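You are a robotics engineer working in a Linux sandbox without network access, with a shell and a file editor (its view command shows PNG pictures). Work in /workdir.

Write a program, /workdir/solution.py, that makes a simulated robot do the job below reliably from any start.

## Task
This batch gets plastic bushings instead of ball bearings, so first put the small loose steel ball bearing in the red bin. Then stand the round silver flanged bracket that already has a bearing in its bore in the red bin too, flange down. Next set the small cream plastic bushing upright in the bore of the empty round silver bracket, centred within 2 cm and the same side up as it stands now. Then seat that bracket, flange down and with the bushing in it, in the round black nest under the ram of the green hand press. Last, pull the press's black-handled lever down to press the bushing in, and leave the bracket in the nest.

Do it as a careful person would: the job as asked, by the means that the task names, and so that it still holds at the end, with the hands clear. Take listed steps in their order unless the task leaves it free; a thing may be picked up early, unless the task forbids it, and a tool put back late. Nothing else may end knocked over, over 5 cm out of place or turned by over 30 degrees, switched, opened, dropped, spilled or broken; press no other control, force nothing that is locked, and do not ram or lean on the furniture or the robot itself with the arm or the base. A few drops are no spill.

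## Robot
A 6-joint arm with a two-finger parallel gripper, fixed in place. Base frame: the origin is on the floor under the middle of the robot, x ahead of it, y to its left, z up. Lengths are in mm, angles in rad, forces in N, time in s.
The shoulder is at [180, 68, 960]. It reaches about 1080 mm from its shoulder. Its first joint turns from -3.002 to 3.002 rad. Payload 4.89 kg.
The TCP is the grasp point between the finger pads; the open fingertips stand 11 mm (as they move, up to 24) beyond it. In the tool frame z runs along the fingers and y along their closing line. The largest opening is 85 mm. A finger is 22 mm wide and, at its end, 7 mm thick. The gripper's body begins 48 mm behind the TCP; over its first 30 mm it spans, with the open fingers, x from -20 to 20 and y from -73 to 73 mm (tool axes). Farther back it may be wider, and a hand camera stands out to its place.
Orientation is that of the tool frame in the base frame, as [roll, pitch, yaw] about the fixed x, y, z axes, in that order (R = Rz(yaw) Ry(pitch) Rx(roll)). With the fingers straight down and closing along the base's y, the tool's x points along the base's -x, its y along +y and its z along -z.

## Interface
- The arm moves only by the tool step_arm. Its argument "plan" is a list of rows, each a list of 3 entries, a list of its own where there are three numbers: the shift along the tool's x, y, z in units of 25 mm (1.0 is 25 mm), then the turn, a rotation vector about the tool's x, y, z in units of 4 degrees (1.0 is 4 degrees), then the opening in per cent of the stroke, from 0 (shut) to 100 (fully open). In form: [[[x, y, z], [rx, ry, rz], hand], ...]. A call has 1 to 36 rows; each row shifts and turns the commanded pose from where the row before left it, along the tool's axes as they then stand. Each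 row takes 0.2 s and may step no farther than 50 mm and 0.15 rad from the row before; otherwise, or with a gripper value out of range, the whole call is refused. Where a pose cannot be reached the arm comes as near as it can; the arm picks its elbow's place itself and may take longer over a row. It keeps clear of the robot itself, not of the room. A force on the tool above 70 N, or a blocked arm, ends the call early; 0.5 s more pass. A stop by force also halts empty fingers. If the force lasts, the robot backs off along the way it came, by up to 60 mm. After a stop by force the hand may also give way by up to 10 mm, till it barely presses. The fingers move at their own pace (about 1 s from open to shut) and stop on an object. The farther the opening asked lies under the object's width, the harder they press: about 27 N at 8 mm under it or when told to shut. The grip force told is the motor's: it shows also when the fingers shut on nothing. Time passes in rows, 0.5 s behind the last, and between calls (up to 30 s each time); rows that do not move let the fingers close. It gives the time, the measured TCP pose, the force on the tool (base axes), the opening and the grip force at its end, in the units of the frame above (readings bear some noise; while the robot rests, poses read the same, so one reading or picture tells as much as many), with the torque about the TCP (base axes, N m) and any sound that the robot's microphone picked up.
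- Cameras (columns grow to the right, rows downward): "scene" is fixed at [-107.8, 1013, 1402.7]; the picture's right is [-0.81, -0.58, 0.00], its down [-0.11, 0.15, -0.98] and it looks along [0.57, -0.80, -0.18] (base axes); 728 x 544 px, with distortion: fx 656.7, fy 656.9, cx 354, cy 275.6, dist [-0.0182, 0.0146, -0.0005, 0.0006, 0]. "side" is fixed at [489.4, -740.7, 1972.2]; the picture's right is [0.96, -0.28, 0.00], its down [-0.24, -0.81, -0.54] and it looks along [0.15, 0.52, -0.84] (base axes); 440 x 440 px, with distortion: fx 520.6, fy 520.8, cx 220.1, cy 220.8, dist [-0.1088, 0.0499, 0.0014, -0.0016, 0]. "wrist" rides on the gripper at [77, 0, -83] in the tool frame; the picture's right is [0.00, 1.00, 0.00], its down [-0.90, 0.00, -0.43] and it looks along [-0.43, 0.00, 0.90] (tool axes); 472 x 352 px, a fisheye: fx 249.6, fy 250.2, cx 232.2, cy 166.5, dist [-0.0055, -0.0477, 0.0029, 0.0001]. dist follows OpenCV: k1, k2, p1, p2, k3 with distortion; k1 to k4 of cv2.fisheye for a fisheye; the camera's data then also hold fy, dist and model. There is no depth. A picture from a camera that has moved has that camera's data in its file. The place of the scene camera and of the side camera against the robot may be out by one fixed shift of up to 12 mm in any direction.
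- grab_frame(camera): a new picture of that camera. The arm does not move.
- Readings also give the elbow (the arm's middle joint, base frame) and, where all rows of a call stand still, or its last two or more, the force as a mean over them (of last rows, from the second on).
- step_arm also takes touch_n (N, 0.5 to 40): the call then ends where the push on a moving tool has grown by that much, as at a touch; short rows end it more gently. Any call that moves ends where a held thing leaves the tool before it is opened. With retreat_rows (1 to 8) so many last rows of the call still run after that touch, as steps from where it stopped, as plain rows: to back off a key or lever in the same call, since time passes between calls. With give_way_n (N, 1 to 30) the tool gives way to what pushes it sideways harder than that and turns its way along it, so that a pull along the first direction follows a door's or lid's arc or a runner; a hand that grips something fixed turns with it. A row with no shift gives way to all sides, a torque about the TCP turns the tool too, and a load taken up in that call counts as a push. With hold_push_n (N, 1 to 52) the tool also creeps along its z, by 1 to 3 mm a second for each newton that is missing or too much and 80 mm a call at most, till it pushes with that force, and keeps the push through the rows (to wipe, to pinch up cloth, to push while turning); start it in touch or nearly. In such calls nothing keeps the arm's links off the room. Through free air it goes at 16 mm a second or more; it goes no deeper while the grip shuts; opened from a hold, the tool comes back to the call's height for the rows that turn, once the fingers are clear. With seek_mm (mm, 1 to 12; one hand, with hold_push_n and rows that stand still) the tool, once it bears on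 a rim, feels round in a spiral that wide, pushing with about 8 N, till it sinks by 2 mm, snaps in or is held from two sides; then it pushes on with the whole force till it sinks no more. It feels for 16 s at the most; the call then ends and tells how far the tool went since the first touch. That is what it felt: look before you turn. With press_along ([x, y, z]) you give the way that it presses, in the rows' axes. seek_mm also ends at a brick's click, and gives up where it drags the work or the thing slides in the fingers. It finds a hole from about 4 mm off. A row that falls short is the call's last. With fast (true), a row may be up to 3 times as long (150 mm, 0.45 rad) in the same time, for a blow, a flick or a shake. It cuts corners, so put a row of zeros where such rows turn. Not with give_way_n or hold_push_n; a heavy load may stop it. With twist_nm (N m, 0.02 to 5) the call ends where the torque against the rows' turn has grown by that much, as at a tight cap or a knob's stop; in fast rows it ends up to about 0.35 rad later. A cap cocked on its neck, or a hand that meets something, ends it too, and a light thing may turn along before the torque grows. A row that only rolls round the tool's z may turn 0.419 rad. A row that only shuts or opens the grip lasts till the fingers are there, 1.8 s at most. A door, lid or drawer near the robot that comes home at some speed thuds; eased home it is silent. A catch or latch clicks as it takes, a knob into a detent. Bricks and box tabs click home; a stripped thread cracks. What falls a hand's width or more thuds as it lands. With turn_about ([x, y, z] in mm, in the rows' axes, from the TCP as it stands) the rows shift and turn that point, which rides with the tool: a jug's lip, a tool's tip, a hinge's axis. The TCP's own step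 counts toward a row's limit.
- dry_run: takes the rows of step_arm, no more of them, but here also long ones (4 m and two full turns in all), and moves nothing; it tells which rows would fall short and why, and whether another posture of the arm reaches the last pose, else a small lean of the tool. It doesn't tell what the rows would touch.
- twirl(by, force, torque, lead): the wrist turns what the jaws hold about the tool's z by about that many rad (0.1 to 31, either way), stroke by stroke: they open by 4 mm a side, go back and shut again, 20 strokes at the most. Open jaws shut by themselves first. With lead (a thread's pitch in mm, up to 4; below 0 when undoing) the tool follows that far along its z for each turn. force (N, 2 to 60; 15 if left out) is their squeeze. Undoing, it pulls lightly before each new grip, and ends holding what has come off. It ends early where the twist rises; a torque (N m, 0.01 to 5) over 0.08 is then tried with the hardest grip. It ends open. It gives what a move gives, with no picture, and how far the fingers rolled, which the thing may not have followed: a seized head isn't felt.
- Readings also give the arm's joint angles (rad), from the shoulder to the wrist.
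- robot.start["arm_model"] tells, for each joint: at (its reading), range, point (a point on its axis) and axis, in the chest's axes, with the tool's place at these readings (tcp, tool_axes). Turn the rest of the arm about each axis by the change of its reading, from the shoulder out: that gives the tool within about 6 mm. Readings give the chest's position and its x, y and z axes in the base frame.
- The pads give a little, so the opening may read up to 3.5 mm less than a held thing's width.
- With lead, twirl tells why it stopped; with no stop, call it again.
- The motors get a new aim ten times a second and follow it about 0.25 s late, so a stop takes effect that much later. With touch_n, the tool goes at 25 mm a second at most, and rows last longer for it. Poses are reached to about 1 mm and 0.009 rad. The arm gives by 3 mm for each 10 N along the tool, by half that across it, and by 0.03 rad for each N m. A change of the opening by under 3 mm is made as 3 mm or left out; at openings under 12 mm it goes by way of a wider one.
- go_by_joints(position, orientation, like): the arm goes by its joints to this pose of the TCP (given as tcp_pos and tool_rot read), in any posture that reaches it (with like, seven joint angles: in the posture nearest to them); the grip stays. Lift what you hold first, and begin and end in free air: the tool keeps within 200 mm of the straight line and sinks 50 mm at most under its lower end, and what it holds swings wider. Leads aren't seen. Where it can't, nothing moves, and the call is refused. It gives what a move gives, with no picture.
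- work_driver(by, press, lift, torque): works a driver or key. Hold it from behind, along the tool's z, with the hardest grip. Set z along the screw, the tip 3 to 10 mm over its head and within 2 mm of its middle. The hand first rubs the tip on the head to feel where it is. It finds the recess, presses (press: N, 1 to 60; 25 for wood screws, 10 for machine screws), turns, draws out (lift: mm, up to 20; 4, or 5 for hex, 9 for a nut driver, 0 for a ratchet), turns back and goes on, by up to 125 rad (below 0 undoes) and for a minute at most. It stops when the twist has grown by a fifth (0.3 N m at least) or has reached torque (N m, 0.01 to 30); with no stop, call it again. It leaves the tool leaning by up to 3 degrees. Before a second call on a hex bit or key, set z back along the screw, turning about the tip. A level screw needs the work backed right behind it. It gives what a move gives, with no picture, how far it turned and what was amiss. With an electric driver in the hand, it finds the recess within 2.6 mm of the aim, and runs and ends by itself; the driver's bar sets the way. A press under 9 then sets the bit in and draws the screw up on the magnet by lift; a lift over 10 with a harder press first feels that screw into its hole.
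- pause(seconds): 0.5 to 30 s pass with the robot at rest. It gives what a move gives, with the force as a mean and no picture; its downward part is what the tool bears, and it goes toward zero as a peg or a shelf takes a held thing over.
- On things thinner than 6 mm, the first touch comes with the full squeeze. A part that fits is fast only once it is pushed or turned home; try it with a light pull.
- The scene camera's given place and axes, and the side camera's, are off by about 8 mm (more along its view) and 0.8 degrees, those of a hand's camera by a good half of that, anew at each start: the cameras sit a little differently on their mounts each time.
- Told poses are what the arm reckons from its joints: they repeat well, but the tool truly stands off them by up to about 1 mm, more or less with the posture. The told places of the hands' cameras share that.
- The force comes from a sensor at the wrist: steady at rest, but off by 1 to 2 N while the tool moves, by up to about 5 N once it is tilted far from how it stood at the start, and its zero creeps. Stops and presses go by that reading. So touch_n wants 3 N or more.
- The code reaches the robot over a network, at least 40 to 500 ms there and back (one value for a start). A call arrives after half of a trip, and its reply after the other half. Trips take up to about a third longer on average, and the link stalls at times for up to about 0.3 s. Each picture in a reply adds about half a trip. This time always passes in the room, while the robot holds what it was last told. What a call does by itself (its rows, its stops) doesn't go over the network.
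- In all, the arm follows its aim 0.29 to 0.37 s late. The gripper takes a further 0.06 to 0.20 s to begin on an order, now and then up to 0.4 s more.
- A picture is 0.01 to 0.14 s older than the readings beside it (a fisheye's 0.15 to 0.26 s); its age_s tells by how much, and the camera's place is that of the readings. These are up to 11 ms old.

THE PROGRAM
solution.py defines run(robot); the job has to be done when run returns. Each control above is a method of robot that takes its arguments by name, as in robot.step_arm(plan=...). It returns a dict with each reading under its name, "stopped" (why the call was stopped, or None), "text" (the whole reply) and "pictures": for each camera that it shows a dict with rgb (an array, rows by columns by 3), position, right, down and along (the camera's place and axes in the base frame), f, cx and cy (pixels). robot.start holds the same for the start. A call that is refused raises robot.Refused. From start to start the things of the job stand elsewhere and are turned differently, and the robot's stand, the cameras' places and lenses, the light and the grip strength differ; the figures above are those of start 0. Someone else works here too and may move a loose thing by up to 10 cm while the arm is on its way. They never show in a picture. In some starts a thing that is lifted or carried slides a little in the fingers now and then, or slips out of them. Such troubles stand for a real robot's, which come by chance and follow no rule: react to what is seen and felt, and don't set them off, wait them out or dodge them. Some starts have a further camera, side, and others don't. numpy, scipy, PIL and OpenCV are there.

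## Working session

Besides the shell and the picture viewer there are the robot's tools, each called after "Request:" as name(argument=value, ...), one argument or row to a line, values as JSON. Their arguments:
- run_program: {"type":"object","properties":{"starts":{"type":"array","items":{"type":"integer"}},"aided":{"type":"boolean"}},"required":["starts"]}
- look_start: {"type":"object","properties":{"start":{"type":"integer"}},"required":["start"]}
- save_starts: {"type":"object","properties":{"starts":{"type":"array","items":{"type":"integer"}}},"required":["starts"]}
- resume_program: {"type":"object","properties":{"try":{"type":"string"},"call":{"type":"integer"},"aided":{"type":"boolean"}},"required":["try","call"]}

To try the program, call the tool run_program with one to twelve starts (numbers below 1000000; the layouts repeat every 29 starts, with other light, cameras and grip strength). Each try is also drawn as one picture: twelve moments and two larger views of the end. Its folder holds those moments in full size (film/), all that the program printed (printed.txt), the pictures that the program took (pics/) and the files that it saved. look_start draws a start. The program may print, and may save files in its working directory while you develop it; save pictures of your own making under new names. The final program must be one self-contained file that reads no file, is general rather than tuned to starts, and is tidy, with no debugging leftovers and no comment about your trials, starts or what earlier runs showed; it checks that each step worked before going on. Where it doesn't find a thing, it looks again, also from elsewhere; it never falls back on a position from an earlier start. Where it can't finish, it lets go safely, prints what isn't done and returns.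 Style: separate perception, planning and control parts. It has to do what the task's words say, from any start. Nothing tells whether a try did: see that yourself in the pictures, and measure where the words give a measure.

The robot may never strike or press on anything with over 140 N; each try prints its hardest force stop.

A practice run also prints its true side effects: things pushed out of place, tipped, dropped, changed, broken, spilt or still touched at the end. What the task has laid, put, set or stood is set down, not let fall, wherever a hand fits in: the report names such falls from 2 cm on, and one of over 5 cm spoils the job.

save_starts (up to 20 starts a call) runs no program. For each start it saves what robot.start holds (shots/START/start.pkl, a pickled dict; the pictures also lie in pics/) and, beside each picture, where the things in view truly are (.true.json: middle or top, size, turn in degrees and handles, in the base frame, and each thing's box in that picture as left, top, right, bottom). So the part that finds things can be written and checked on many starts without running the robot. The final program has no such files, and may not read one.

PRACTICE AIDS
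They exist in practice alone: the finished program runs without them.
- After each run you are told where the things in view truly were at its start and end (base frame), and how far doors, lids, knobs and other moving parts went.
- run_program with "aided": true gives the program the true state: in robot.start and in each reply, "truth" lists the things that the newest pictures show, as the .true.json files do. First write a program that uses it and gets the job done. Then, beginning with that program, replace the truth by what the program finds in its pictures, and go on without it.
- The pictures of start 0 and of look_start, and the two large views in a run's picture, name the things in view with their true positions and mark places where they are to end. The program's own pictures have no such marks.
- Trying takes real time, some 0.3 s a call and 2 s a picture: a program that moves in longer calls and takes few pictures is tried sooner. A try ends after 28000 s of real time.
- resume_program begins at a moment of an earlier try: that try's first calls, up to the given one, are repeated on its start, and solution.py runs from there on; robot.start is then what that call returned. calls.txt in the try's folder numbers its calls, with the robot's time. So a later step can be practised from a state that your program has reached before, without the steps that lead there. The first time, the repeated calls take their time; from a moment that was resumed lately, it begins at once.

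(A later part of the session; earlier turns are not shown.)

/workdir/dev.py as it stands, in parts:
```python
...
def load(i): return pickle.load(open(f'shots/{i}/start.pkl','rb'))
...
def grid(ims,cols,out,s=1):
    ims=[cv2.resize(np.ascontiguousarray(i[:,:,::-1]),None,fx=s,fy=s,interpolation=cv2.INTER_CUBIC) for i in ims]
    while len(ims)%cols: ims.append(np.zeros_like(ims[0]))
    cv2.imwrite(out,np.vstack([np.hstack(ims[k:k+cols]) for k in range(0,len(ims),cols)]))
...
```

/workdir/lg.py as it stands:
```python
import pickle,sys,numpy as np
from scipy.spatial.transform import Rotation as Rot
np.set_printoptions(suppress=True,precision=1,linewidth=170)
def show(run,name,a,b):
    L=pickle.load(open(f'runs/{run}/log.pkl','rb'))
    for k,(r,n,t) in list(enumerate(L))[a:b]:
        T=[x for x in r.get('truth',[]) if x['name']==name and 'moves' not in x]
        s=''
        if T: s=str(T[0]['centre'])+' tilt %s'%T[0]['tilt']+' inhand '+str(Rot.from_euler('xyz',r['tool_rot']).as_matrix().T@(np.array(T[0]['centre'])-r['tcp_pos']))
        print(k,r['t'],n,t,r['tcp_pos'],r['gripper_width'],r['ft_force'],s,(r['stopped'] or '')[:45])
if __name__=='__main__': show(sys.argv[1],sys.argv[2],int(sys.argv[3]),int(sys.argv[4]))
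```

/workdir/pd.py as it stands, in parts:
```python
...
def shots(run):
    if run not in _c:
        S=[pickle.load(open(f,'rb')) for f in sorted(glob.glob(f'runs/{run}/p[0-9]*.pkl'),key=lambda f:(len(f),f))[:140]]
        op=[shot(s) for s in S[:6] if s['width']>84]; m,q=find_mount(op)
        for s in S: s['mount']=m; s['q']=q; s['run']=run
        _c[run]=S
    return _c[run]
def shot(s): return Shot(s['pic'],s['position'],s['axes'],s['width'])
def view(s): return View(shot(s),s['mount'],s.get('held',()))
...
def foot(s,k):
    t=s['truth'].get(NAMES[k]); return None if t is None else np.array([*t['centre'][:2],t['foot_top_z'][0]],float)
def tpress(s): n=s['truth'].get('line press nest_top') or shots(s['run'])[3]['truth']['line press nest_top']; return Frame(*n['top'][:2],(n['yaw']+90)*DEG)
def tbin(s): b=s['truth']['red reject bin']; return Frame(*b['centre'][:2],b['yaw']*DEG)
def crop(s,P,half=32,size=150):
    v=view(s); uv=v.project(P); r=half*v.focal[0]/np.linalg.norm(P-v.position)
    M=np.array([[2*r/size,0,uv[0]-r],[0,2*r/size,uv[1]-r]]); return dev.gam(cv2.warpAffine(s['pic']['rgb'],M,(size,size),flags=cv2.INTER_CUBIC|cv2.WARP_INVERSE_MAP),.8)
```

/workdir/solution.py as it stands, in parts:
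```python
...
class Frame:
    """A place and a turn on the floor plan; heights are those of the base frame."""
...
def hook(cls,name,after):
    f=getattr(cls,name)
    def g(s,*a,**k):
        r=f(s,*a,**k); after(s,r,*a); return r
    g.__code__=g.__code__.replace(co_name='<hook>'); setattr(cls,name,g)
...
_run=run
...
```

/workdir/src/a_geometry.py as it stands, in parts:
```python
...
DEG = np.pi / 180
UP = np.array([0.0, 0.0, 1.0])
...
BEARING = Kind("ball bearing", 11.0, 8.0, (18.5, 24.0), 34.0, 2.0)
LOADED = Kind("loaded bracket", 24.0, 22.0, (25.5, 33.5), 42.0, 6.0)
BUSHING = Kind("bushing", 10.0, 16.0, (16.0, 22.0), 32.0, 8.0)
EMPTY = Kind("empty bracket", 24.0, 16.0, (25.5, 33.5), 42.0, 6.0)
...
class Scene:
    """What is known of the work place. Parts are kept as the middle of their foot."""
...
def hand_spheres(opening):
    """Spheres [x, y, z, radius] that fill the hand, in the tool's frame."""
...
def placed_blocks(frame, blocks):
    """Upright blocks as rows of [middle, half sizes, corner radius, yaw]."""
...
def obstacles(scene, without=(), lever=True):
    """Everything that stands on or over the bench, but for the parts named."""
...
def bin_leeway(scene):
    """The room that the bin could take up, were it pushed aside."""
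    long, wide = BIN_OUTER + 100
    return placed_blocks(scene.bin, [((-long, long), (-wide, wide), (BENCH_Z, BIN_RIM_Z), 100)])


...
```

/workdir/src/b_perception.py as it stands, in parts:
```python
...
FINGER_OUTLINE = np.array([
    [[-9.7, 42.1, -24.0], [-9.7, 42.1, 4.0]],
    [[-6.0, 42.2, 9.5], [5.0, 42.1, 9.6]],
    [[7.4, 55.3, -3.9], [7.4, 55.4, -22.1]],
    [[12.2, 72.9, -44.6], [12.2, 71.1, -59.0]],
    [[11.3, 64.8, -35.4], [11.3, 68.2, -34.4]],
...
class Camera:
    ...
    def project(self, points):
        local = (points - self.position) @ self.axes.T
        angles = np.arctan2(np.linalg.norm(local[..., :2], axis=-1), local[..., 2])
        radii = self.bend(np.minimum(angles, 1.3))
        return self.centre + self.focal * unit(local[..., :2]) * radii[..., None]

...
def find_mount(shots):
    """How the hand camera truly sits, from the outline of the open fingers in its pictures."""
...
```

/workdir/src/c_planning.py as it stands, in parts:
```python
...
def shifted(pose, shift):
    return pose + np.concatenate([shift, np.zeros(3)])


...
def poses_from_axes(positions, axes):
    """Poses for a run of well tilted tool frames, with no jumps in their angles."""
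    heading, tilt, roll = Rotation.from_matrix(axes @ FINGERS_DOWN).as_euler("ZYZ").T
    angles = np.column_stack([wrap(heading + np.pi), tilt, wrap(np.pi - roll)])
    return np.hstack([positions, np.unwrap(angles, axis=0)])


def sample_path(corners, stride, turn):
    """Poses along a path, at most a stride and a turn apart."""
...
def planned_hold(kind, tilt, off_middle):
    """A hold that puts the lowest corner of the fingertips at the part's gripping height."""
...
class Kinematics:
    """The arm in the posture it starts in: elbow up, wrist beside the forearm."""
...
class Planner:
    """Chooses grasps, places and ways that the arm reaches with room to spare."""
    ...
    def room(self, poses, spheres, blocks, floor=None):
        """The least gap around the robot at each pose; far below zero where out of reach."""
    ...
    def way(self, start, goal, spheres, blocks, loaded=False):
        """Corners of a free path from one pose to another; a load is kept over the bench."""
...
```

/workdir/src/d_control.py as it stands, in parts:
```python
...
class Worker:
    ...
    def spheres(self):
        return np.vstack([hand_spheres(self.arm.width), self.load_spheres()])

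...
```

```bash
cd /workdir; python lg.py 012_start3 "loaded bearing bracket" 59 73; echo; python lg.py 012_start12 "red reject bin" 30 62 | cut -c1-150; echo;  python lg.py 012_start12 "drive coupling" 67 99; for s in 4 7 9 10 13 14 18 20 21 22; do echo == $s; grep -E "STOP|TROUBLE|touch|took|press" runs/012_start$s/notes.txt | cut -c1-210 | sed 's/np.float64//g'; done
```

```text
59 180.2 2 None [858.0, -221.7, 814.2] 41.5 [0.4, 0.2, 1.3] [858.0, -222.0, 758.0] tilt 0 inhand [14.3 -0.6 54.3] 
60 182.4 4 None [858.0, -221.7, 814.2] 41.5 [0.2, 0.1, 1.0] [858.0, -222.0, 758.0] tilt 0 inhand [14.3 -0.6 54.3] 
61 185.3 10 7.0 [858.1, -221.6, 780.0] 41.5 [0.5, 0.2, 1.7] [858.0, -222.0, 758.0] tilt 0 inhand [ 5.6 -0.5 21.3] 
62 187.0 1 None [858.1, -221.5, 780.2] 28.8 [0.5, 0.5, 1.8] [859.0, -222.0, 758.0] tilt 0 inhand [ 4.7 -0.3 21.7] 
63 189.1 6 None [857.9, -221.7, 794.1] 21.1 [-0.1, -0.3, 1.3] [859.0, -222.0, 758.0] tilt 0 inhand [ 8.2 -0.1 35.2] stopped in row 6: the held thing left the too
64 197.5 36 None [894.5, 103.7, 880.6] 20.8 [-0.3, 0.5, 0.1] [896.0, 104.0, 843.0] tilt 1 inhand [ 8.4 -0.2 36.7] 
65 199.0 3 None [918.5, 103.5, 880.2] 20.8 [0.2, 0.2, -0.1] [920.0, 104.0, 843.0] tilt 1 inhand [ 8.2 -0.1 36.3] 
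66 200.2 2 None [918.4, 103.5, 880.3] 20.8 [-0.2, 0.6, 0.4] [920.0, 104.0, 843.0] tilt 1 inhand [ 8.1 -0.1 36.4] 
67 205.2 20 7.0 [919.1, 103.3, 799.1] 20.8 [0.6, 0.1, 1.2] [921.0, 104.0, 762.0] tilt 0 inhand [ 7.8  0.  36.3] stopped in row 19: the force on the tool chan
68 207.2 9 None [919.2, 103.5, 880.5] 0.0 [0.6, 0.1, 1.2] [894.0, 175.0, 775.0] tilt 126 inhand [ 27.1  76.  101.8] stopped in row 7: the held thing left the too
69 208.9 1 None [919.2, 103.5, 880.4] 41.5 [0.8, 0.2, 0.6] [867.0, 185.0, 771.0] tilt 125 inhand [49.3 94.4 99.9] 
70 211.0 6 None [942.8, 110.0, 868.9] 41.5 [0.1, 0.2, 0.5] [867.0, 185.0, 771.0] tilt 125 inhand [53.6 91.8 98.2] 
71 212.3 2 None [942.9, 110.0, 869.0] 41.5 [0.3, 0.3, 0.3] [867.0, 185.0, 771.0] tilt 125 inhand [53.7 91.8 98.3] 
72 216.8 8 None [803.0, 104.1, 946.8] 41.5 [1.0, 0.3, 0.7] [867.0, 185.0, 771.0] tilt 125 inhand [-16.   81.2 186.3] 

30 101.4 1 None [753.9, 85.5, 776.4] 21.1 [0.1, 0.1, 0.6] [921.0, -54.0, 787.0] tilt 0 inhand [-217.5   -7.4  -11.2] 
31 103.7 6 None [754.0, 85.7, 790.3] 21.1 [0.2, -0.1, -0.7] [921.0, -54.0, 787.0] tilt 0 inhand [-217.6   -7.6    2.7] 
32 108.1 16 None [891.7, -45.7, 878.1] 21.1 [-0.5, 0.2, 0.2] [921.0, -54.0, 787.0] tilt 0 inhand [-26.1  15.5  91.1] 
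33 109.7 2 None [891.6, -45.6, 878.1] 21.1 [-0.3, 0.4, 0.2] [921.0, -54.0, 787.0] tilt 0 inhand [-26.3  15.5  91.1] 
34 115.4 20 7.0 [892.5, -45.5, 793.7] 21.1 [0.3, 0.5, 0.1] [921.0, -54.0, 787.0] tilt 0 inhand [-25.7  14.9   6.7] 
35 118.7 16 4.0 [891.8, -46.2, 782.0] 21.1 [0.3, 0.0, 1.0] [921.0, -54.0, 787.0] tilt 0 inhand [-25.7  15.9  -5. ] stopped in row 12: the force on the
36 120.7 1 None [891.8, -46.2, 782.0] 34.0 [0.0, 0.0, 0.2] [921.0, -54.0, 787.0] tilt 0 inhand [-25.6  16.1  -5. ] 
37 124.4 13 None [892.1, -46.0, 878.5] 34.0 [0.4, -0.1, -0.7] [921.0, -54.0, 787.0] tilt 0 inhand [-25.5  15.6  91.5] 
38 127.6 10 None [915.9, -46.2, 868.9] 34.0 [-0.3, 0.2, -0.1] [921.0, -54.0, 787.0] tilt 0 inhand [-5.3 -7.8 81.9] 
39 129.1 2 None [915.9, -46.2, 869.0] 34.0 [-0.6, 0.2, 0.2] [921.0, -54.0, 787.0] tilt 0 inhand [-5.3 -7.8 82. ] 
40 133.1 9 None [865.1, -245.9, 884.6] 34.0 [-0.5, -0.5, -0.6] [921.0, -54.0, 787.0] tilt 0 inhand [  1.6 192.1 112.1] 
41 134.6 2 None [865.1, -245.8, 884.3] 34.0 [-0.5, -0.6, -0.5] [921.0, -54.0, 787.0] tilt 0 inhand [  1.5 192.  111.9] 
42 137.6 1 None [865.1, -245.8, 884.4] 42.2 [-0.6, -0.5, -0.4] [921.0, -54.0, 787.0] tilt 0 inhand [  1.5 192.  112. ] 
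43 142.5 19 None [874.9, -244.7, 878.3] 42.2 [-0.3, 0.6, -0.4] [921.0, -54.0, 787.0] tilt 0 inhand [209.   40.3  39.2] 
44 146.8 16 7.0 [875.0, -243.6, 814.8] 42.2 [0.2, 0.4, -0.5] [921.0, -54.0, 787.0] tilt 0 inhand [191.7  40.1 -22.3] 
45 148.3 2 None [875.0, -243.6, 814.8] 42.2 [0.2, 0.7, -0.6] [921.0, -54.0, 787.0] tilt 0 inhand [191.7  40.1 -22.3] 
46 151.2 4 None [873.1, -245.6, 814.8] 42.2 [0.1, 0.1, -0.7] [921.0, -54.0, 787.0] tilt 0 inhand [193.6  41.9 -22.8] 
47 154.2 10 7.0 [873.5, -245.4, 780.7] 42.2 [-0.1, 0.3, 0.1] [921.0, -54.0, 787.0] tilt 0 inhand [184.7  41.5 -55.7] 
48 156.6 1 None [873.5, -245.4, 781.0] 28.9 [0.2, 0.5, 0.3] [921.0, -54.0, 787.0] tilt 0 inhand [184.8  41.5 -55.4] 
49 158.9 6 None [873.3, -245.6, 794.7] 28.9 [0.1, 0.1, -1.0] [921.0, -54.0, 787.0] tilt 0 inhand [188.5  41.7 -42.2] 
50 165.4 26 None [945.8, -56.0, 881.0] 28.6 [-0.1, 0.0, -0.6] [968.0, -19.0, 787.0] tilt 0 inhand [36.3 40.8 87.9] 
51 166.9 2 None [945.7, -56.1, 880.7] 28.6 [-0.1, 0.2, -0.6] [968.0, -19.0, 787.0] tilt 0 inhand [36.2 40.9 87.6] 
52 170.0 6 None [992.4, -16.7, 880.5] 28.6 [-0.2, -0.2, -0.7] [968.0, -19.0, 787.0] tilt 0 inhand [ 41.4 -16.6  85.8] 
53 171.5 2 None [992.4, -16.8, 880.5] 28.6 [0.0, -0.2, -0.6] [968.0, -19.0, 787.0] tilt 0 inhand [ 41.4 -16.5  85.8] 
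54 177.3 20 7.0 [992.4, -17.1, 796.2] 28.6 [-0.2, -0.2, 0.0] [968.0, -19.0, 787.0] tilt 0 inhand [ 19.8 -16.6   4.3] 
55 180.1 16 4.0 [992.5, -16.6, 789.1] 28.6 [-0.2, -0.1, 0.0] [968.0, -19.0, 787.0] tilt 0 inhand [ 17.7 -17.   -2.5] stopped in row 9: the force on th
56 182.1 1 None [992.6, -16.6, 789.3] 42.2 [-0.7, 0.0, -0.1] [968.0, -19.0, 787.0] tilt 0 inhand [ 17.8 -17.1  -2.4] 
57 185.8 13 None [992.4, -17.2, 887.1] 42.2 [-0.2, 0.0, -0.4] [968.0, -19.0, 787.0] tilt 0 inhand [ 43.  -16.9  92.1] 
58 188.7 9 None [1018.9, -17.9, 887.5] 42.2 [-0.5, -0.7, -0.2] [968.0, -19.0, 787.0] tilt 0 inhand [75.3 -1.5 83.8] 
59 190.2 2 None [1018.9, -17.8, 887.5] 42.2 [-0.7, -0.4, -0.2] [968.0, -19.0, 787.0] tilt 0 inhand [75.3 -1.6 83.8] 
60 195.7 16 None [749.5, -264.8, 851.6] 42.2 [-0.5, 0.1, 0.3] [968.0, -19.0, 787.0] tilt 0 inhand [-218.1  245.6   66.6] 
61 197.2 2 None [749.5, -264.9, 851.7] 42.2 [-0.5, 0.3, 0.3] [968.0, -19.0, 787.0] tilt 0 inhand [-218.1  245.7   66.7] 

67 215.3 2 None [762.0, 165.2, 816.9] 32.0 [-0.1, 0.4, 1.0] [762.0, 165.0, 758.0] tilt 0 inhand [-0.3 -0.5 58.9] 
68 218.1 4 None [762.0, 165.2, 816.9] 32.0 [0.0, 0.1, 0.8] [762.0, 165.0, 758.0] tilt 0 inhand [-0.3 -0.5 58.9] 
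69 221.2 10 7.0 [761.4, 165.6, 782.2] 32.0 [0.0, 0.1, 0.2] [762.0, 165.0, 758.0] tilt 0 inhand [-0.9 -0.4 24.2] 
70 222.9 1 None [761.4, 165.6, 782.3] 19.0 [0.0, -0.1, 0.6] [762.0, 165.0, 758.0] tilt 1 inhand [-0.9 -0.4 24.3] 
71 225.2 6 None [761.3, 165.7, 796.1] 19.0 [-0.1, 0.5, -0.1] [762.0, 165.0, 772.0] tilt 1 inhand [-1.  -0.5 24.1] 
72 230.5 23 None [758.1, -255.0, 821.9] 0.0 [-0.1, -0.3, 0.1] [749.0, -183.0, 759.0] tilt 90 inhand [65.4 30.7 63.3] stopped in row 21: the held thing left the to
73 231.8 1 None [758.1, -255.0, 821.8] 32.0 [-0.1, 0.2, 0.1] [749.0, -183.0, 759.0] tilt 90 inhand [65.5 30.8 63. ] 
74 235.3 12 None [749.8, -264.6, 852.1] 32.0 [-0.2, 0.1, 0.1] [749.0, -183.0, 759.0] tilt 90 inhand [ 1.1 81.6 93.1] 
75 236.8 2 None [749.8, -264.7, 852.1] 32.0 [-0.4, 0.2, 0.1] [749.0, -183.0, 759.0] tilt 90 inhand [ 1.2 81.7 93.1] 
76 239.8 4 None [748.9, -255.1, 852.7] 32.0 [-0.2, -0.4, 0.4] [749.0, -183.0, 759.0] tilt 90 inhand [ 0.2 72.1 93.7] 
77 241.3 2 None [748.9, -255.2, 852.6] 32.0 [-0.2, -0.6, 0.1] [749.0, -183.0, 759.0] tilt 90 inhand [ 0.3 72.2 93.6] 
78 246.6 6 None [775.6, -181.8, 864.4] 32.0 [-0.1, -0.3, 0.6] [749.0, -183.0, 759.0] tilt 90 inhand [ 26.8  -1.3 105.3] 
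79 248.1 2 None [775.5, -181.8, 864.3] 32.0 [-0.2, -0.4, 0.4] [749.0, -183.0, 759.0] tilt 90 inhand [ 26.7  -1.3 105.2] 
80 253.7 11 None [753.1, -183.3, 878.4] 32.0 [-0.1, 0.6, 0.1] [749.0, -183.0, 759.0] tilt 90 inhand [  3.2  -3.  119.4] 
81 258.0 16 7.0 [753.3, -183.5, 816.3] 32.0 [-0.1, -0.3, 0.4] [749.0, -183.0, 759.0] tilt 90 inhand [ 3.3 -3.1 57.3] 
82 259.5 2 None [753.3, -183.5, 816.4] 32.0 [-0.2, -0.1, 0.7] [749.0, -183.0, 759.0] tilt 90 inhand [ 3.3 -3.1 57.4] 
83 262.3 4 None [750.9, -185.7, 816.4] 32.0 [0.2, -0.1, 0.2] [749.0, -183.0, 759.0] tilt 90 inhand [ 3.5  0.2 57.4] 
84 265.4 10 7.0 [750.8, -185.7, 781.8] 32.0 [-0.3, 0.1, 0.7] [749.0, -183.0, 759.0] tilt 90 inhand [ 3.3  0.2 22.8] 
85 267.1 1 None [750.7, -185.7, 782.0] 18.4 [0.0, 0.1, 0.6] [748.0, -183.0, 759.0] tilt 91 inhand [ 3.9 -0.5 23. ] 
86 269.4 6 None [751.5, -185.9, 795.9] 18.4 [-0.4, 0.2, 0.3] [749.0, -183.0, 773.0] tilt 91 inhand [ 3.9 -0.2 22.9] 
87 272.4 9 None [759.2, -265.0, 824.1] 18.4 [-0.1, 0.5, -0.1] [757.0, -262.0, 801.0] tilt 91 inhand [ 3.7 -0.2 23.1] 
88 273.9 2 None [759.2, -264.9, 824.2] 18.4 [-0.1, 0.6, 0.6] [757.0, -262.0, 802.0] tilt 91 inhand [ 3.6 -0.3 22.2] 
89 276.6 4 None [758.8, -266.0, 824.0] 18.4 [-0.6, 0.4, 0.1] [757.0, -263.0, 802.0] tilt 91 inhand [ 3.5  0.1 22. ] 
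90 279.2 7 7.0 [758.4, -265.6, 807.2] 18.4 [-0.4, 0.3, 0.5] [756.0, -263.0, 785.0] tilt 91 inhand [ 3.5 -0.6 22.2] 
91 280.6 2 None [758.4, -265.6, 807.3] 18.4 [-0.2, 0.3, 0.2] [756.0, -263.0, 785.0] tilt 91 inhand [ 3.5 -0.6 22.3] 
92 282.2 2 None [758.5, -265.6, 807.3] 18.4 [-0.6, 0.5, 0.4] [756.0, -263.0, 785.0] tilt 91 inhand [ 3.5 -0.7 22.3] 
93 285.6 19 4.0 [758.8, -265.9, 794.2] 18.4 [-0.5, 0.0, 1.0] [757.0, -263.0, 772.0] tilt 91 inhand [ 3.4  0.  22.2] stopped in row 13: the force on the tool chan
94 287.6 1 None [758.7, -266.1, 794.2] 31.6 [-0.7, 0.0, 0.7] [757.0, -264.0, 768.0] tilt 69 inhand [ 2.6 -0.3 26.2] 
95 291.3 13 None [758.7, -265.3, 891.2] 31.6 [-0.4, 0.1, 0.3] [757.0, -264.0, 768.0] tilt 69 inhand [  1.8  -0.6 123.2] 
96 294.8 12 None [748.7, -264.9, 852.9] 31.6 [-0.2, 0.0, 1.0] [757.0, -264.0, 768.0] tilt 69 inhand [-8.1  0.8 84.9] 
97 296.3 2 None [748.7, -264.9, 853.0] 31.6 [-0.6, 0.1, 0.8] [757.0, -264.0, 768.0] tilt 69 inhand [-8.1  0.8 85. ] 
98 299.3 4 None [749.0, -263.3, 852.9] 31.6 [-0.1, -0.2, 0.6] [757.0, -264.0, 768.0] tilt 69 inhand [-7.8 -0.8 84.9] 
== 4
8 press Frame(x=(789.8184195685619), y=(-380.14000951983905), yaw=(-0.0035607930999901347)) (array([-0.2, -0.1]), (-0.2)) mount [-0.1  6.5 -6.9] [-0.34  0.17 -0.19] tape 
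22 press Frame(x=(789.8020396241797), y=(-380.0266019905984), yaw=(-0.003423442056216325)) (array([-0.2, -0. ]), (-0.2)) mount [-0.2  6.6 -6.9] [-0.31  0.21 -0.2 ] tape [
32 took ball bearing 21.6 tilt 0
36 touch ball bearing 0.2
50 took loaded bracket 30.8 tilt 0
54 touch loaded bracket -0.0
70 took bushing 19.6 tilt 15
79 touch bushing 0.2
93 took bracket with the bushing 28.8 tilt 45
100 touch bracket with the bushing 0.2
== 7
8 press Frame(x=(739.9052832808654), y=(-379.31067082247426), yaw=(-0.002033051488366452)) (array([-0.1,  0.7]), (-0.12)) mount [-1.2  0.4 -0.4] [-0.22  0.39  0.21] tape 
22 press Frame(x=(739.3131315206127), y=(-379.17537854892055), yaw=(-0.0020832374814563253)) (array([-0.7,  0.8]), (-0.12)) mount [-1.2  0.5 -0.4] [-0.1   0.32  0.21] tap
32 took ball bearing 21.6 tilt 0
36 touch ball bearing 0.2
50 took loaded bracket 28.8 tilt 0
54 touch loaded bracket 3.7
66 TROUBLE the bushing is not where it was
73 TROUBLE the bushing is not where it was
84 took bushing 18.8 tilt 8
93 touch bushing 0.3
107 took bracket with the bushing 28.8 tilt 45
114 touch bracket with the bushing 1.5
== 9
8 press Frame(x=(739.9496170204496), y=(-379.7492593766518), yaw=(-0.0012690083706822118)) (array([-0.1,  0.3]), (-0.07)) mount [-1.  -4.4 -4.2] [-0.49  0.07  0.29] tape 
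24 press Frame(x=(739.8046791146378), y=(-379.6030302572527), yaw=(-0.0011164001603693628)) (array([-0.2,  0.4]), (-0.06)) mount [-1.  -4.4 -4.2] [-0.42  0.06  0.28] tape
34 took ball bearing 21.6 tilt 0
38 touch ball bearing 0.2
52 took loaded bracket 28.8 tilt -8
56 touch loaded bracket -0.2
72 took bushing 19.4 tilt 0
81 touch bushing -0.9
95 took bracket with the bushing 30.2 tilt 45
101 touch bracket with the bushing 0.4
== 10
8 press Frame(x=(739.5433241098759), y=(-380.0252930152699), yaw=(-0.005930866667008377)) (array([-0.5, -0. ]), (-0.34)) mount [-2.3  3.5  1.9] [ 0.12  0.41 -0.19] tape [
22 press Frame(x=(739.2133311669694), y=(-380.0268089146912), yaw=(-0.0052216803667119345)) (array([-0.8, -0. ]), (-0.3)) mount [-2.2  3.6  1.9] [ 0.2   0.38 -0.22] tape 
28 TROUBLE the ball bearing is not where it was
39 took ball bearing 21.7 tilt 0
43 touch ball bearing 0.0
57 took loaded bracket 28.7 tilt 0
61 touch loaded bracket 0.0
77 took bushing 19.2 tilt 0
86 touch bushing -0.1
100 took bracket with the bushing 30.4 tilt 45
107 touch bracket with the bushing 0.1
== 13
8 press Frame(x=(740.7705120667248), y=(-379.97172667683316), yaw=(-0.0009996138500928233)) (array([0.8, 0. ]), (-0.06)) mount [-1.  -1.9 -4.7] [-0.6   0.2  -0.02] tape [
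22 press Frame(x=(740.7466790020108), y=(-379.8272955892528), yaw=(-0.0005088269459884698)) (array([0.7, 0.2]), (-0.03)) mount [-1.  -1.6 -4.8] [-0.51  0.23 -0.04] tape [
32 took ball bearing 20.7 tilt 8
36 touch ball bearing 2.9
50 took loaded bracket 28.9 tilt 0
54 touch loaded bracket 12.0
54 TROUBLE something is in the way in the bin
58 touch loaded bracket 11.9
74 took bushing 18.8 tilt 0
83 touch bushing 0.4
97 took bracket with the bushing 28.9 tilt 45
104 touch bracket with the bushing 4.6
109 touch bracket with the bushing 5.0
114 touch bracket with the bushing 8.7
117 touch bracket with the bushing 4.5
== 14
8 press Frame(x=(740.5995721239764), y=(-381.79055725429214), yaw=(-0.009650128639720713)) (array([ 0.6, -1.8]), (-0.55)) mount [-0.   2.6  0.2] [0.19 0.14 0.1 ] tape [  
22 press Frame(x=(740.2769453920718), y=(-381.41603478570715), yaw=(-0.008869305184542273)) (array([ 0.3, -1.4]), (-0.51)) mount [-0.1  2.7  0.1] [0.28 0.18 0.06] tape [ 
32 took ball bearing 21.4 tilt 0
36 touch ball bearing 0.4
50 took loaded bracket 30.7 tilt 15
54 touch loaded bracket 0.3
70 took bushing 20.1 tilt 0
79 touch bushing -0.3
93 took bracket with the bushing 28.7 tilt 45
100 touch bracket with the bushing 0.2
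== 18
8 press Frame(x=(791.167192423575), y=(-381.22861850687826), yaw=(-0.0012631263212352188)) (array([ 1.2, -1.2]), (-0.07)) mount [-2.9 -1.   2.8] [-0.44  0.22  0.4 ] tape 
22 press Frame(x=(790.7958001375576), y=(-380.9837329164157), yaw=(-0.0010065710785242185)) (array([ 0.8, -1. ]), (-0.06)) mount [-2.9 -1.   2.7] [-0.35  0.22  0.39] tape
32 took ball bearing 22.1 tilt 8
36 touch ball bearing 0.3
50 took loaded bracket 28.9 tilt 8
54 touch loaded bracket 0.6
66 TROUBLE the bushing is not where it was
79 took bushing 19.7 tilt 0
86 touch bushing -0.2
100 took bracket with the bushing 30.3 tilt 45
107 touch bracket with the bushing 0.2
== 20
8 press Frame(x=(739.6038648654006), y=(-380.8343951516787), yaw=(-0.003505566721432619)) (array([-0.4, -0.8]), (-0.2)) mount [ 1.  -1.7 -1.5] [-0.49  0.33 -0.04] tape [ 
36 press Frame(x=(739.2083509197118), y=(-380.77757808536074), yaw=(-0.0032618026896059924)) (array([-0.8, -0.8]), (-0.19)) mount [ 1.1 -1.6 -1.7] [-0.41  0.29 -0.06] tap
46 took ball bearing 21.6 tilt 0
50 touch ball bearing 0.1
64 took loaded bracket 30.4 tilt 0
68 touch loaded bracket 0.0
84 took bushing 19.6 tilt 0
93 touch bushing -0.6
107 took bracket with the bushing 30.8 tilt 45
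114 touch bracket with the bushing 0.1
== 21
8 press Frame(x=(740.788223606012), y=(-379.664363213782), yaw=(-0.003410608013496261)) (array([0.8, 0.3]), (-0.2)) mount [ 1.6 -0.2  0.3] [-0.16  0.07  0.05] tape [  46.
22 press Frame(x=(740.6876294192722), y=(-379.302795699483), yaw=(-0.002784875358048288)) (array([0.7, 0.7]), (-0.16)) mount [ 1.6 -0.2  0.2] [-0.11  0.1   0.02] tape [  
34 took ball bearing 20.8 tilt 15
38 touch ball bearing 0.1
52 took loaded bracket 28.8 tilt 0
56 touch loaded bracket 0.7
72 took bushing 20.1 tilt 0
81 touch bushing 0.3
95 took bracket with the bushing 30.7 tilt 45
101 touch bracket with the bushing -0.1
== 22
8 press Frame(x=(738.6431591301089), y=(-379.2699149672946), yaw=(-0.004814646898306907)) (array([-1.4,  0.7]), (-0.28)) mount [ 7.3 -1.8  0.2] [-0.16 -0.05 -0.03] tape [
22 press Frame(x=(738.7541391123984), y=(-378.8261101717142), yaw=(-0.004021193050371038)) (array([-1.2,  1.2]), (-0.23)) mount [ 7.4 -1.9  0.1] [-0.12 -0.04 -0.07] tape 
32 took ball bearing 20.8 tilt 15
36 touch ball bearing 0.2
50 took loaded bracket 28.8 tilt 0
54 touch loaded bracket -0.1
70 took bushing 19.6 tilt 0
79 touch bushing -0.4
93 took bracket with the bushing 30.8 tilt 45
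100 touch bracket with the bushing -0.3
```

```bash
cd /workdir; cat > slips.py <<'E'
import pickle,glob,sys,numpy as np
from scipy.spatial.transform import Rotation as Rot
np.set_printoptions(suppress=True,precision=1,linewidth=170)
N=('ball bearing','loaded bearing bracket','drive coupling','bearing bracket')
for f in sorted(glob.glob(f'runs/{sys.argv[1]}/log.pkl')):
    L=pickle.load(open(f,'rb')); out=[]; held=None; binp=None; last={}
    for k,e in enumerate(L):
        r=e[0] if isinstance(e,tuple) else e
        if not isinstance(r,dict) or 'tcp_pos' not in r: continue
        T={x['name']:x for x in r.get('truth',[])[::-1] if 'moves' not in x and 'centre' in x}
        R=Rot.from_euler('xyz',r['tool_rot']).as_matrix()
        if 'red reject bin' in T:
            b=np.array(T['red reject bin']['centre'])
            if binp is not None and np.linalg.norm(b-binp)>3: out.append(f'  {k} BIN moved {np.linalg.norm(b-binp):.0f} held={held and held[0]} {r.get("where","")[:30]}')
            binp=b
        if held and (r['gripper_width']>held[3]+3): held=None
        if held and held[0] in T:
            h=R.T@(np.array(T[held[0]]['centre'])-r['tcp_pos'])
            if np.linalg.norm(h-held[1])>2.2:
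                out.append(f"  {k} {held[0]} t+{pt-held[2]:.1f}..{r['t']-held[2]:.1f} z+{pz-held[4]:.0f}..{r['tcp_pos'][2]-held[4]:.0f} d={h-held[1]} w={r['gripper_width']} tilt={T[held[0]]['tilt']} z={T[held[0]]['centre'][2]}")
                held[1]=h
                if r['gripper_width']<8: held=None
        elif not held and 10<r['gripper_width']<33 and r['grasp_force']>10:
            for n in N[::-1]:
                if n in T and np.linalg.norm(np.array(T[n]['centre'])-r['tcp_pos'])<34 and (n!='bearing bracket' or r['gripper_width']>25):
                    held=[n,R.T@(np.array(T[n]['centre'])-r['tcp_pos']),r['t'],r['gripper_width'],r['tcp_pos'][2]]; break
        pt,pz=r['t'],r['tcp_pos'][2]
    print(f.split('/')[1],len(L)); print('\n'.join(out)) if out else None
E
python slips.py '*'
```

```text
008_start0 95
009_start1 136
  28 ball bearing t+3.1..5.4 z+14..87 d=[ 0.2 -0.  87. ] w=0.0 tilt=0 z=754.0
  40 ball bearing t+3.1..5.5 z+14..86 d=[ 1.3  0.8 86.4] w=0.0 tilt=0 z=754.0
  52 ball bearing t+3.1..7.5 z+13..100 d=[-0.2  0.6  3.3] w=20.9 tilt=0 z=851.0
010_start15 114
010_start16 117
010_start19 113
010_start23 74
010_start25 116
  88 bearing bracket t+3.1..8.3 z+14..72 d=[ 3.5 -0.2  2. ] w=28.4 tilt=1 z=826.0
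010_start5 135
  44 loaded bearing bracket t+0.0..1.7 z+0..14 d=[-5.3  0.1 13.3] w=21.6 tilt=0 z=758.0
  75 drive coupling t+3.3..6.0 z+14..32 d=[52.4 26.3 31.9] w=0.0 tilt=0 z=758.0
011_start17 51
011_start2 115
011_start23 116
  20 BIN moved 56 held=None survey/search/inspect/go_to_se
011_start6 741
  53 loaded bearing bracket t+8.9..14.0 z+101..16 d=[-1.1  0.   2.3] w=28.3 tilt=4 z=772.0
012_start10 123
012_start12 227
  50 BIN moved 59 held=loaded bearing bracket put_in_bin/travel/follow/send
  50 loaded bearing bracket t+2.3..8.8 z+14..100 d=[ 0.5 -0.2  3. ] w=28.6 tilt=6 z=855.0
  72 drive coupling t+2.3..7.6 z+14..40 d=[66.3 31.1 39. ] w=0.0 tilt=90 z=759.0
012_start13 133
  32 ball bearing t+2.1..6.5 z+14..101 d=[-0.1 -0.6  3. ] w=20.7 tilt=0 z=852.0
  50 loaded bearing bracket t+2.2..6.2 z+14..101 d=[-0.  -0.2  6.7] w=28.3 tilt=0 z=852.0
  52 loaded bearing bracket t+7.5..12.9 z+101..16 d=[0.1 0.1 5.3] w=22.0 tilt=1 z=762.0
  97 bearing bracket t+2.1..7.4 z+14..66 d=[4.1 0.6 1.8] w=28.3 tilt=1 z=820.0
012_start14 116
012_start18 123
012_start20 130
012_start21 117
  18 BIN moved 72 held=None survey/search/inspect/go_to_se
012_start22 116
012_start3 217
  63 loaded bearing bracket t+0.0..2.1 z+0..14 d=[ 3.5  0.2 13.5] w=21.1 tilt=0 z=758.0
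  68 loaded bearing bracket t+18.2..20.2 z+19..100 d=[18.9 76.  66.7] w=0.0 tilt=126 z=775.0
012_start4 116
012_start7 130
  50 loaded bearing bracket t+2.1..8.4 z+14..101 d=[-0.3  0.4  3.4] w=28.4 tilt=0 z=856.0
012_start9 117
```

View /workdir/runs/012_start12/film.png

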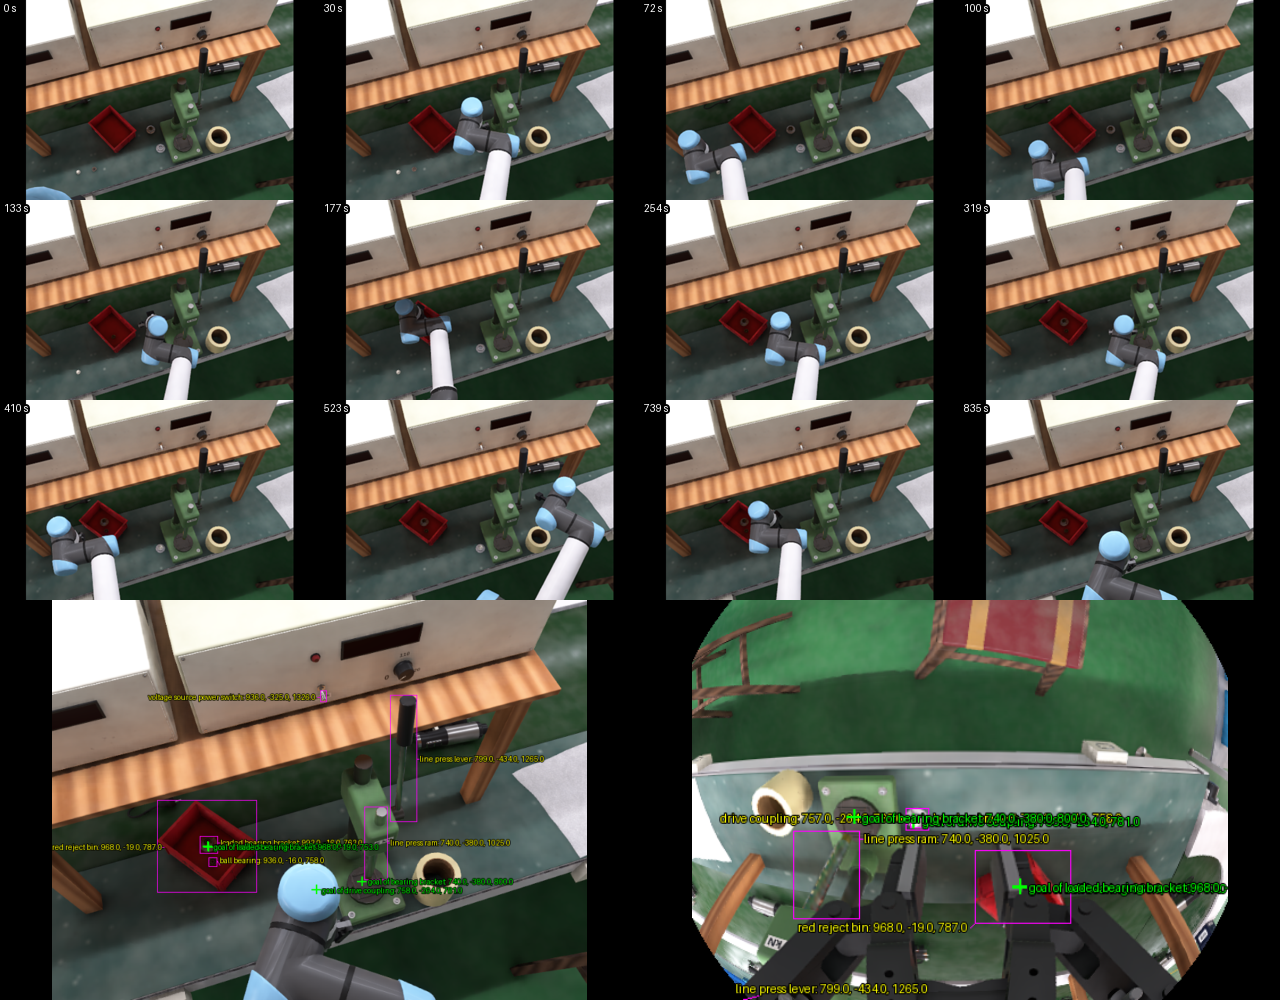

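```bash
cd /workdir; cat > t_rep.py <<'E'
from pd import *
run='012_start12'; S=shots(run); L=pickle.load(open(f'runs/{run}/log.pkl','rb')); st=pickle.load(open(f'runs/{run}/start.pkl','rb'))
s=S[16]; sc=Scene(tpress(s),tbin(s)); sc.parts={k:foot(s,k) for k in (BEARING,BUSHING,EMPTY)}
P=Planner(Kinematics(st),sc)
def pose(k):
    r=L[k][0]; return poses_from_axes(np.array([r['tcp_pos']]),Rotation.from_euler('xyz',r['tool_rot']).as_matrix()[None])[0]
a,b=pose(49),pose(50); print(a,b,sc.bin)
h=planned_hold(LOADED,15*DEG,0); sp=np.vstack([hand_spheres(28.9),h.spheres()])
B=np.array([*obstacles(sc),*bin_leeway(sc)])
w=np.array(P.way(a,b,sp,B,True)); print(w)
binonly=obstacles(sc)[-9:-5] if 0 else np.array(placed_blocks(sc.bin,[((-106,106),(-76,76),(750,825),0)]))
p=sample_path(w,12,.08); print(P.room(p,sp,binonly).round(0)); print(P.room(p,sp,B).round(0))
st=np.array([shifted(a,z*UP) for z in np.arange(0,170,8.)]); print(P.room(st,sp,B,0.))
E
python t_rep.py
```

```text
[ 873.3  -245.6   794.7    -1.61    0.26   -0.01] [945.8  -56.   881.    -0.81   0.26   0.02] Frame(x=921.0, y=-54.0, yaw=0.4886921905584123)
[[ 873.3  -245.6   794.7    -1.61    0.26   -0.01]
 [ 873.3  -245.6   874.7    -1.61    0.26   -0.01]
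 [ 945.8   -56.    881.     -0.81    0.26    0.02]
 [ 945.8   -56.    881.     -0.81    0.26    0.02]]
[27. 38. 50. 53. 53. 53. 54. 57. 48. 40. 33. 28. 24. 21. 21. 21. 22. 22. 22. 23. 23. 24. 24. 24. 25. 25.]
[-36. -33. -39. -27. -16.  -4.   7.  13.  19.  19.  20.  20.  20.  21.  21.  21.  22.  22.  22.  23.  23.  24.  24.  24.  25.  25.]
[-35.81 -34.27 -37.51 -37.52 -29.55 -21.57 -13.57  -5.58   2.42  10.42  12.93  12.89  12.86  12.83  12.8   12.78  12.75  12.73   8.01   0.01  -7.99 -15.99]
```

```bash
cd /workdir; cp solution.py runs/sol_012.py; cat > replay.py <<'E'
"""Replays a logged run offline: feeds the logged readings and pictures to a solution file."""
import pickle,sys,importlib.util,numpy as np
class End(BaseException): pass
class Fake:
    class Refused(Exception): pass
    def __init__(s,run,stop):
        s.run=run; s.start=pickle.load(open(f'runs/{run}/start.pkl','rb')); s.L=pickle.load(open(f'runs/{run}/log.pkl','rb')); s.k=s.p=0; s.stop=stop; s.plans=[]
    def step_arm(s,plan,**k):
        s.plans.append(plan)
        if s.k>=s.stop: raise End
        r,n,t=s.L[s.k]; s.k+=1
        if n!=len(plan): print('diverged at',s.k-1,n,len(plan))
        return r
    def grab_frame(s,camera):
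        d=pickle.load(open(f'runs/{s.run}/p%02d.pkl'%s.p,'rb')); s.p+=1; return {'pictures':{'wrist':d['pic']}}
def load(f):
    sp=importlib.util.spec_from_file_location('m',f); m=importlib.util.module_from_spec(sp); sys.modules['m']=m; sp.loader.exec_module(m); return m
def replay(m,run,stop):
    r=Fake(run,stop)
    try: m._run(r)
    except End: pass
    return r
E
cat > t_rep.py <<'E'
from replay import *
np.set_printoptions(suppress=True,precision=2,linewidth=170)
m=load('runs/sol_012.py'); W=[]
m.hook(m.Planner,'way',lambda s,r,*a:W.append((np.array(r),a)))
r=replay(m,'012_start12',50); j=m.JOB[0]
w,a=W[-1]; print(w,j.scene.bin,len(r.plans[-1]))
binonly=np.array(m.placed_blocks(m.Frame(921,-54,.4887),[((-106,106),(-76,76),(750,825),0)]))
p=m.sample_path(w,12,.08); print(j.planner.room(p,a[2],binonly).round(0)); print(j.planner.room(p,a[2],a[3]).round(0))
E
python t_rep.py
```

```text
[[ 873.65 -246.4   795.24   -1.6     0.26    0.  ]
 [ 873.65 -246.4   803.24   -1.6     0.26    0.  ]
 [ 873.65 -246.4   803.24   -1.6     0.26    0.  ]
 [ 721.39 -246.41  803.24   -1.6     0.26    0.  ]
 [ 945.16  -56.38  881.7    -0.83    0.26    0.  ]
 [ 945.16  -56.38  881.7    -0.83    0.26    0.  ]
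 [ 945.16  -56.38  881.7    -0.83    0.26    0.  ]] Frame(x=np.float64(922.5169108580458), y=np.float64(-54.22451462239807), yaw=np.float64(0.4794379345633641)) 26
[ 27.  35.  35.  35.  35.  35.  36.  39.  43.  49.  56.  60.  60.  60.  60.  60.  60.  60.  60.  60.  57.  48.  39.  32.  27.  23.  12.   3.  -6. -10.  -7.  -4.  -1.
   2.   5.   8.  11.  14.  17.  20.  23.  26.  26.  26.]
[-35. -33. -33. -32. -32. -32. -31. -31. -25. -17. -11. -10.  -7.  -5.   3.   8.   2.   1.  -1.  -9. -20. -28. -31. -28. -25. -22. -19. -16. -13. -10.  -7.  -4.  -1.
   2.   5.   8.  11.  14.  17.  20.  23.  26.  26.  26.]
```

```bash
cd /workdir; for s in 7 10 18; do echo == $s; grep -B3 -A4 TROUBLE runs/012_start$s/notes.txt | cut -c1-150; done; echo == 20; sed -n 2,26p runs/012_start20/notes.txt | cut -c1-170; python - <<'E'
from pd import *
S=shots('012_start3')
for n in (4,7,10): print(n,find_mount([shot(s) for s in S[:n]]))
print(S[25]['truth']['loaded bearing bracket']); print(shots('012_start12')[25]['truth']['drive coupling'])
E
```

```text
== 7
60 p19 sight 20 [('emp', 0.69, [-0.4, 0.5], [-1.4, -0.6])]
62 p20 sight 20 [('bus', 0.68, [0.6, -0.0], [0.20000000298023224, 2.700000047683716])]
66 p21 sight 12 []
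66 TROUBLE the bushing is not where it was
68 p22 sight 20 [('emp', 0.69, [-0.3, 0.5], [-1.5, -0.5])]
70 p23 sight 20 [('bus', 0.68, [0.5, 0.3], [0.30000001192092896, 2.700000047683716])]
73 p24 sight 12 []
73 TROUBLE the bushing is not where it was
75 p25 sight 20 [('emp', 0.69, [-0.3, 0.5], [-1.5, -0.6])]
77 p26 sight 20 [('bus', 0.6, [-0.3, 0.3], [0.10000000149011612, 2.4000000953674316])]
80 p27 sight 12 [('bus', 0.66, [-0.8, -0.1], [0.4000000059604645, 2.5999999046325684])]
84 took bushing 18.8 tilt 8
== 10
22 press Frame(x=np.float64(739.2133311669694), y=np.float64(-380.0268089146912), yaw=np.float64(-0.0052216803667119345)) (array([-0.8, -0. ]), np.flo
24 p11 sight 20 [('bal', 0.61, [-0.2, -1.0], [2.4000000953674316, 0.0])]
28 p12 sight 12 []
28 TROUBLE the ball bearing is not where it was
30 p13 sight 20 []
30 p13 sight 115 [('bal', 0.72, [0.6, -0.4], '')]
32 p14 sight 20 [('bal', 0.64, [0.3, -0.4], [2.5999999046325684, 0.0])]
32 p14 sight 115 [('emp', 0.66, [-0.3, -0.6], ''), ('bal', 0.61, [0.3, -0.3], '')]
== 18
60 p19 sight 20 [('emp', 0.62, [0.3, -1.0], [-1.5, -1.5])]
62 p20 sight 20 [('bus', 0.65, [1.4, -0.8], [0.4000000059604645, 2.5999999046325684])]
66 p21 sight 12 []
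66 TROUBLE the bushing is not where it was
68 p22 sight 20 [('emp', 0.63, [0.4, -1.3], [-1.7, -1.1])]
70 p23 sight 20 []
70 p23 sight 115 [('bus', 0.65, [-0.1, -0.6], '')]
72 p24 sight 20 [('bus', 0.58, [-0.2, -0.9], [0.30000001192092896, 2.299999952316284])]
== 20
10 p4 sight 230 []
12 p5 sight 230 [('loa', 0.72, [1.4, -1.4], ''), ('emp', 0.67, [1.8, -1.5], ''), ('bus', 0.56, [2.0, 0.2], ''), ('bal', 0.29, [-41.4, 190.7], '')]
14 p6 sight 230 [('emp', 0.65, [1.7, -1.7], ''), ('bus', 0.64, [1.5, -0.9], ''), ('loa', 0.59, [1.6, -1.2], ''), ('bal', 0.28, [-40.5, 137.6], ''), ('bus', 0.28, [163.0, 
16 p7 sight 20 [('loa', 0.71, [0.8, -1.5], [2.0, -4.3])]
16 p7 sight 115 [('loa', 0.72, [0.8, -1.5], ''), ('emp', 0.68, [0.9, -1.5], ''), ('bus', 0.32, [1.9, -0.3], '')]
18 p8 sight 20 [('emp', 0.7, [0.8, -1.6], [-1.4, -1.4])]
18 p8 sight 115 [('emp', 0.76, [0.8, -1.6], ''), ('loa', 0.67, [0.5, -1.7], ''), ('bus', 0.65, [1.0, -0.9], '')]
20 p9 sight 20 [('bus', 0.69, [1.1, -0.7], [0.20000000298023224, 2.799999952316284])]
20 p9 sight 115 [('emp', 0.72, [0.7, -1.7], ''), ('bus', 0.71, [1.0, -0.8], ''), ('loa', 0.71, [0.6, -1.5], '')]
22 p10 sight 20 []
22 p10 sight 115 [('emp', 0.57, [1.6, -0.6], '')]
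24 p11 sight 20 []
24 p11 sight 115 [('emp', 0.55, [0.3, -2.2], '')]
26 p12 sight 20 []
26 p12 sight 115 []
28 p13 sight 230 []
30 p14 sight 230 []
32 p15 sight 230 [('emp', 0.63, [1.8, -1.4], '')]
34 p16 sight 230 [('bal', 0.41, [0.8, -2.1], '')]
36 p17 sight 20 [('bal', 0.57, [1.3, -1.6], [2.299999952316284, 0.0])]
36 p17 sight 115 [('bal', 0.53, [1.1, -1.6], '')]
36 press Frame(x=np.float64(739.2083509197118), y=np.float64(-380.77757808536074), yaw=np.float64(-0.0032618026896059924)) (array([-0.8, -0.8]), np.float64(-0.19)) mount 
38 p18 sight 20 [('bal', 0.56, [1.1, -1.7], [2.200000047683716, 0.0])]
42 p19 sight 12 [('bal', 0.74, [-0.5, -2.2], [3.0, 0.0])]
46 took ball bearing 21.6 tilt 0
4 (array([-0.24, -2.68, 11.73, -0.  , -0.  , -0.  ]), np.float32(0.5652068))
7 (array([-0.24, -2.68, 11.78, -0.  , -0.  , -0.  ]), np.float32(0.56518465))
10 (array([-0.38, -2.73, 11.79, -0.  , -0.  , -0.01]), np.float32(0.62918943))
{'name': 'loaded bearing bracket', 'centre': [867.0, 185.0, 771.0], 'size': [48.0, 46.0, 16.0], 'yaw': 25.0, 'tilt': 125, 'foot_top_z': [745.0, 797.0]}
{'name': 'drive coupling', 'centre': [749.0, -183.0, 759.0], 'size': [20.0, 20.0, 16.0], 'yaw': -141.0, 'tilt': 90, 'foot_top_z': [746.0, 772.0]}
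```

```bash
cd /workdir; python - <<'E'
from pd import *
ims=[]
s=shots('012_start7')[21]; ims.append(dev.gam(s['pic']['rgb'],.8))
S=shots('012_start3'); m=np.mean([s['pic']['rgb'] for s in S[:4]],0).astype(np.uint8); im=dev.gam(m,.6).copy()
v=view(S[3]); s=S[3]
pts=np.linspace(FINGER_OUTLINE[:,0],FINGER_OUTLINE[:,1],6,axis=1).reshape(-1,3); pts=np.vstack([pts,pts*[1,-1,1]])
for p in v.project(s['position']+pts@s['axes'].T): cv2.circle(im,tuple(np.round(p).astype(int).tolist()),1,(255,0,0),-1)
ims.append(im)
ims.append(dev.gam(shots('012_start20')[4]['pic']['rgb'],.8))
s=shots('012_start12')[25]; P=np.array(s['truth']['drive coupling']['centre'])
t=[crop(shots('012_start12')[j],P,22,176) for j in (24,25,26)]+[crop(shots('012_start12')[22],np.array([762,165,758.]),22,176)]
im=np.zeros((352,472,3),np.uint8); im[:,:352]=np.vstack([np.hstack(t[:2]),np.hstack(t[2:])]); ims.append(im)
dev.grid(ims,2,'v/a.png')
E
```

```text
(no output)
```

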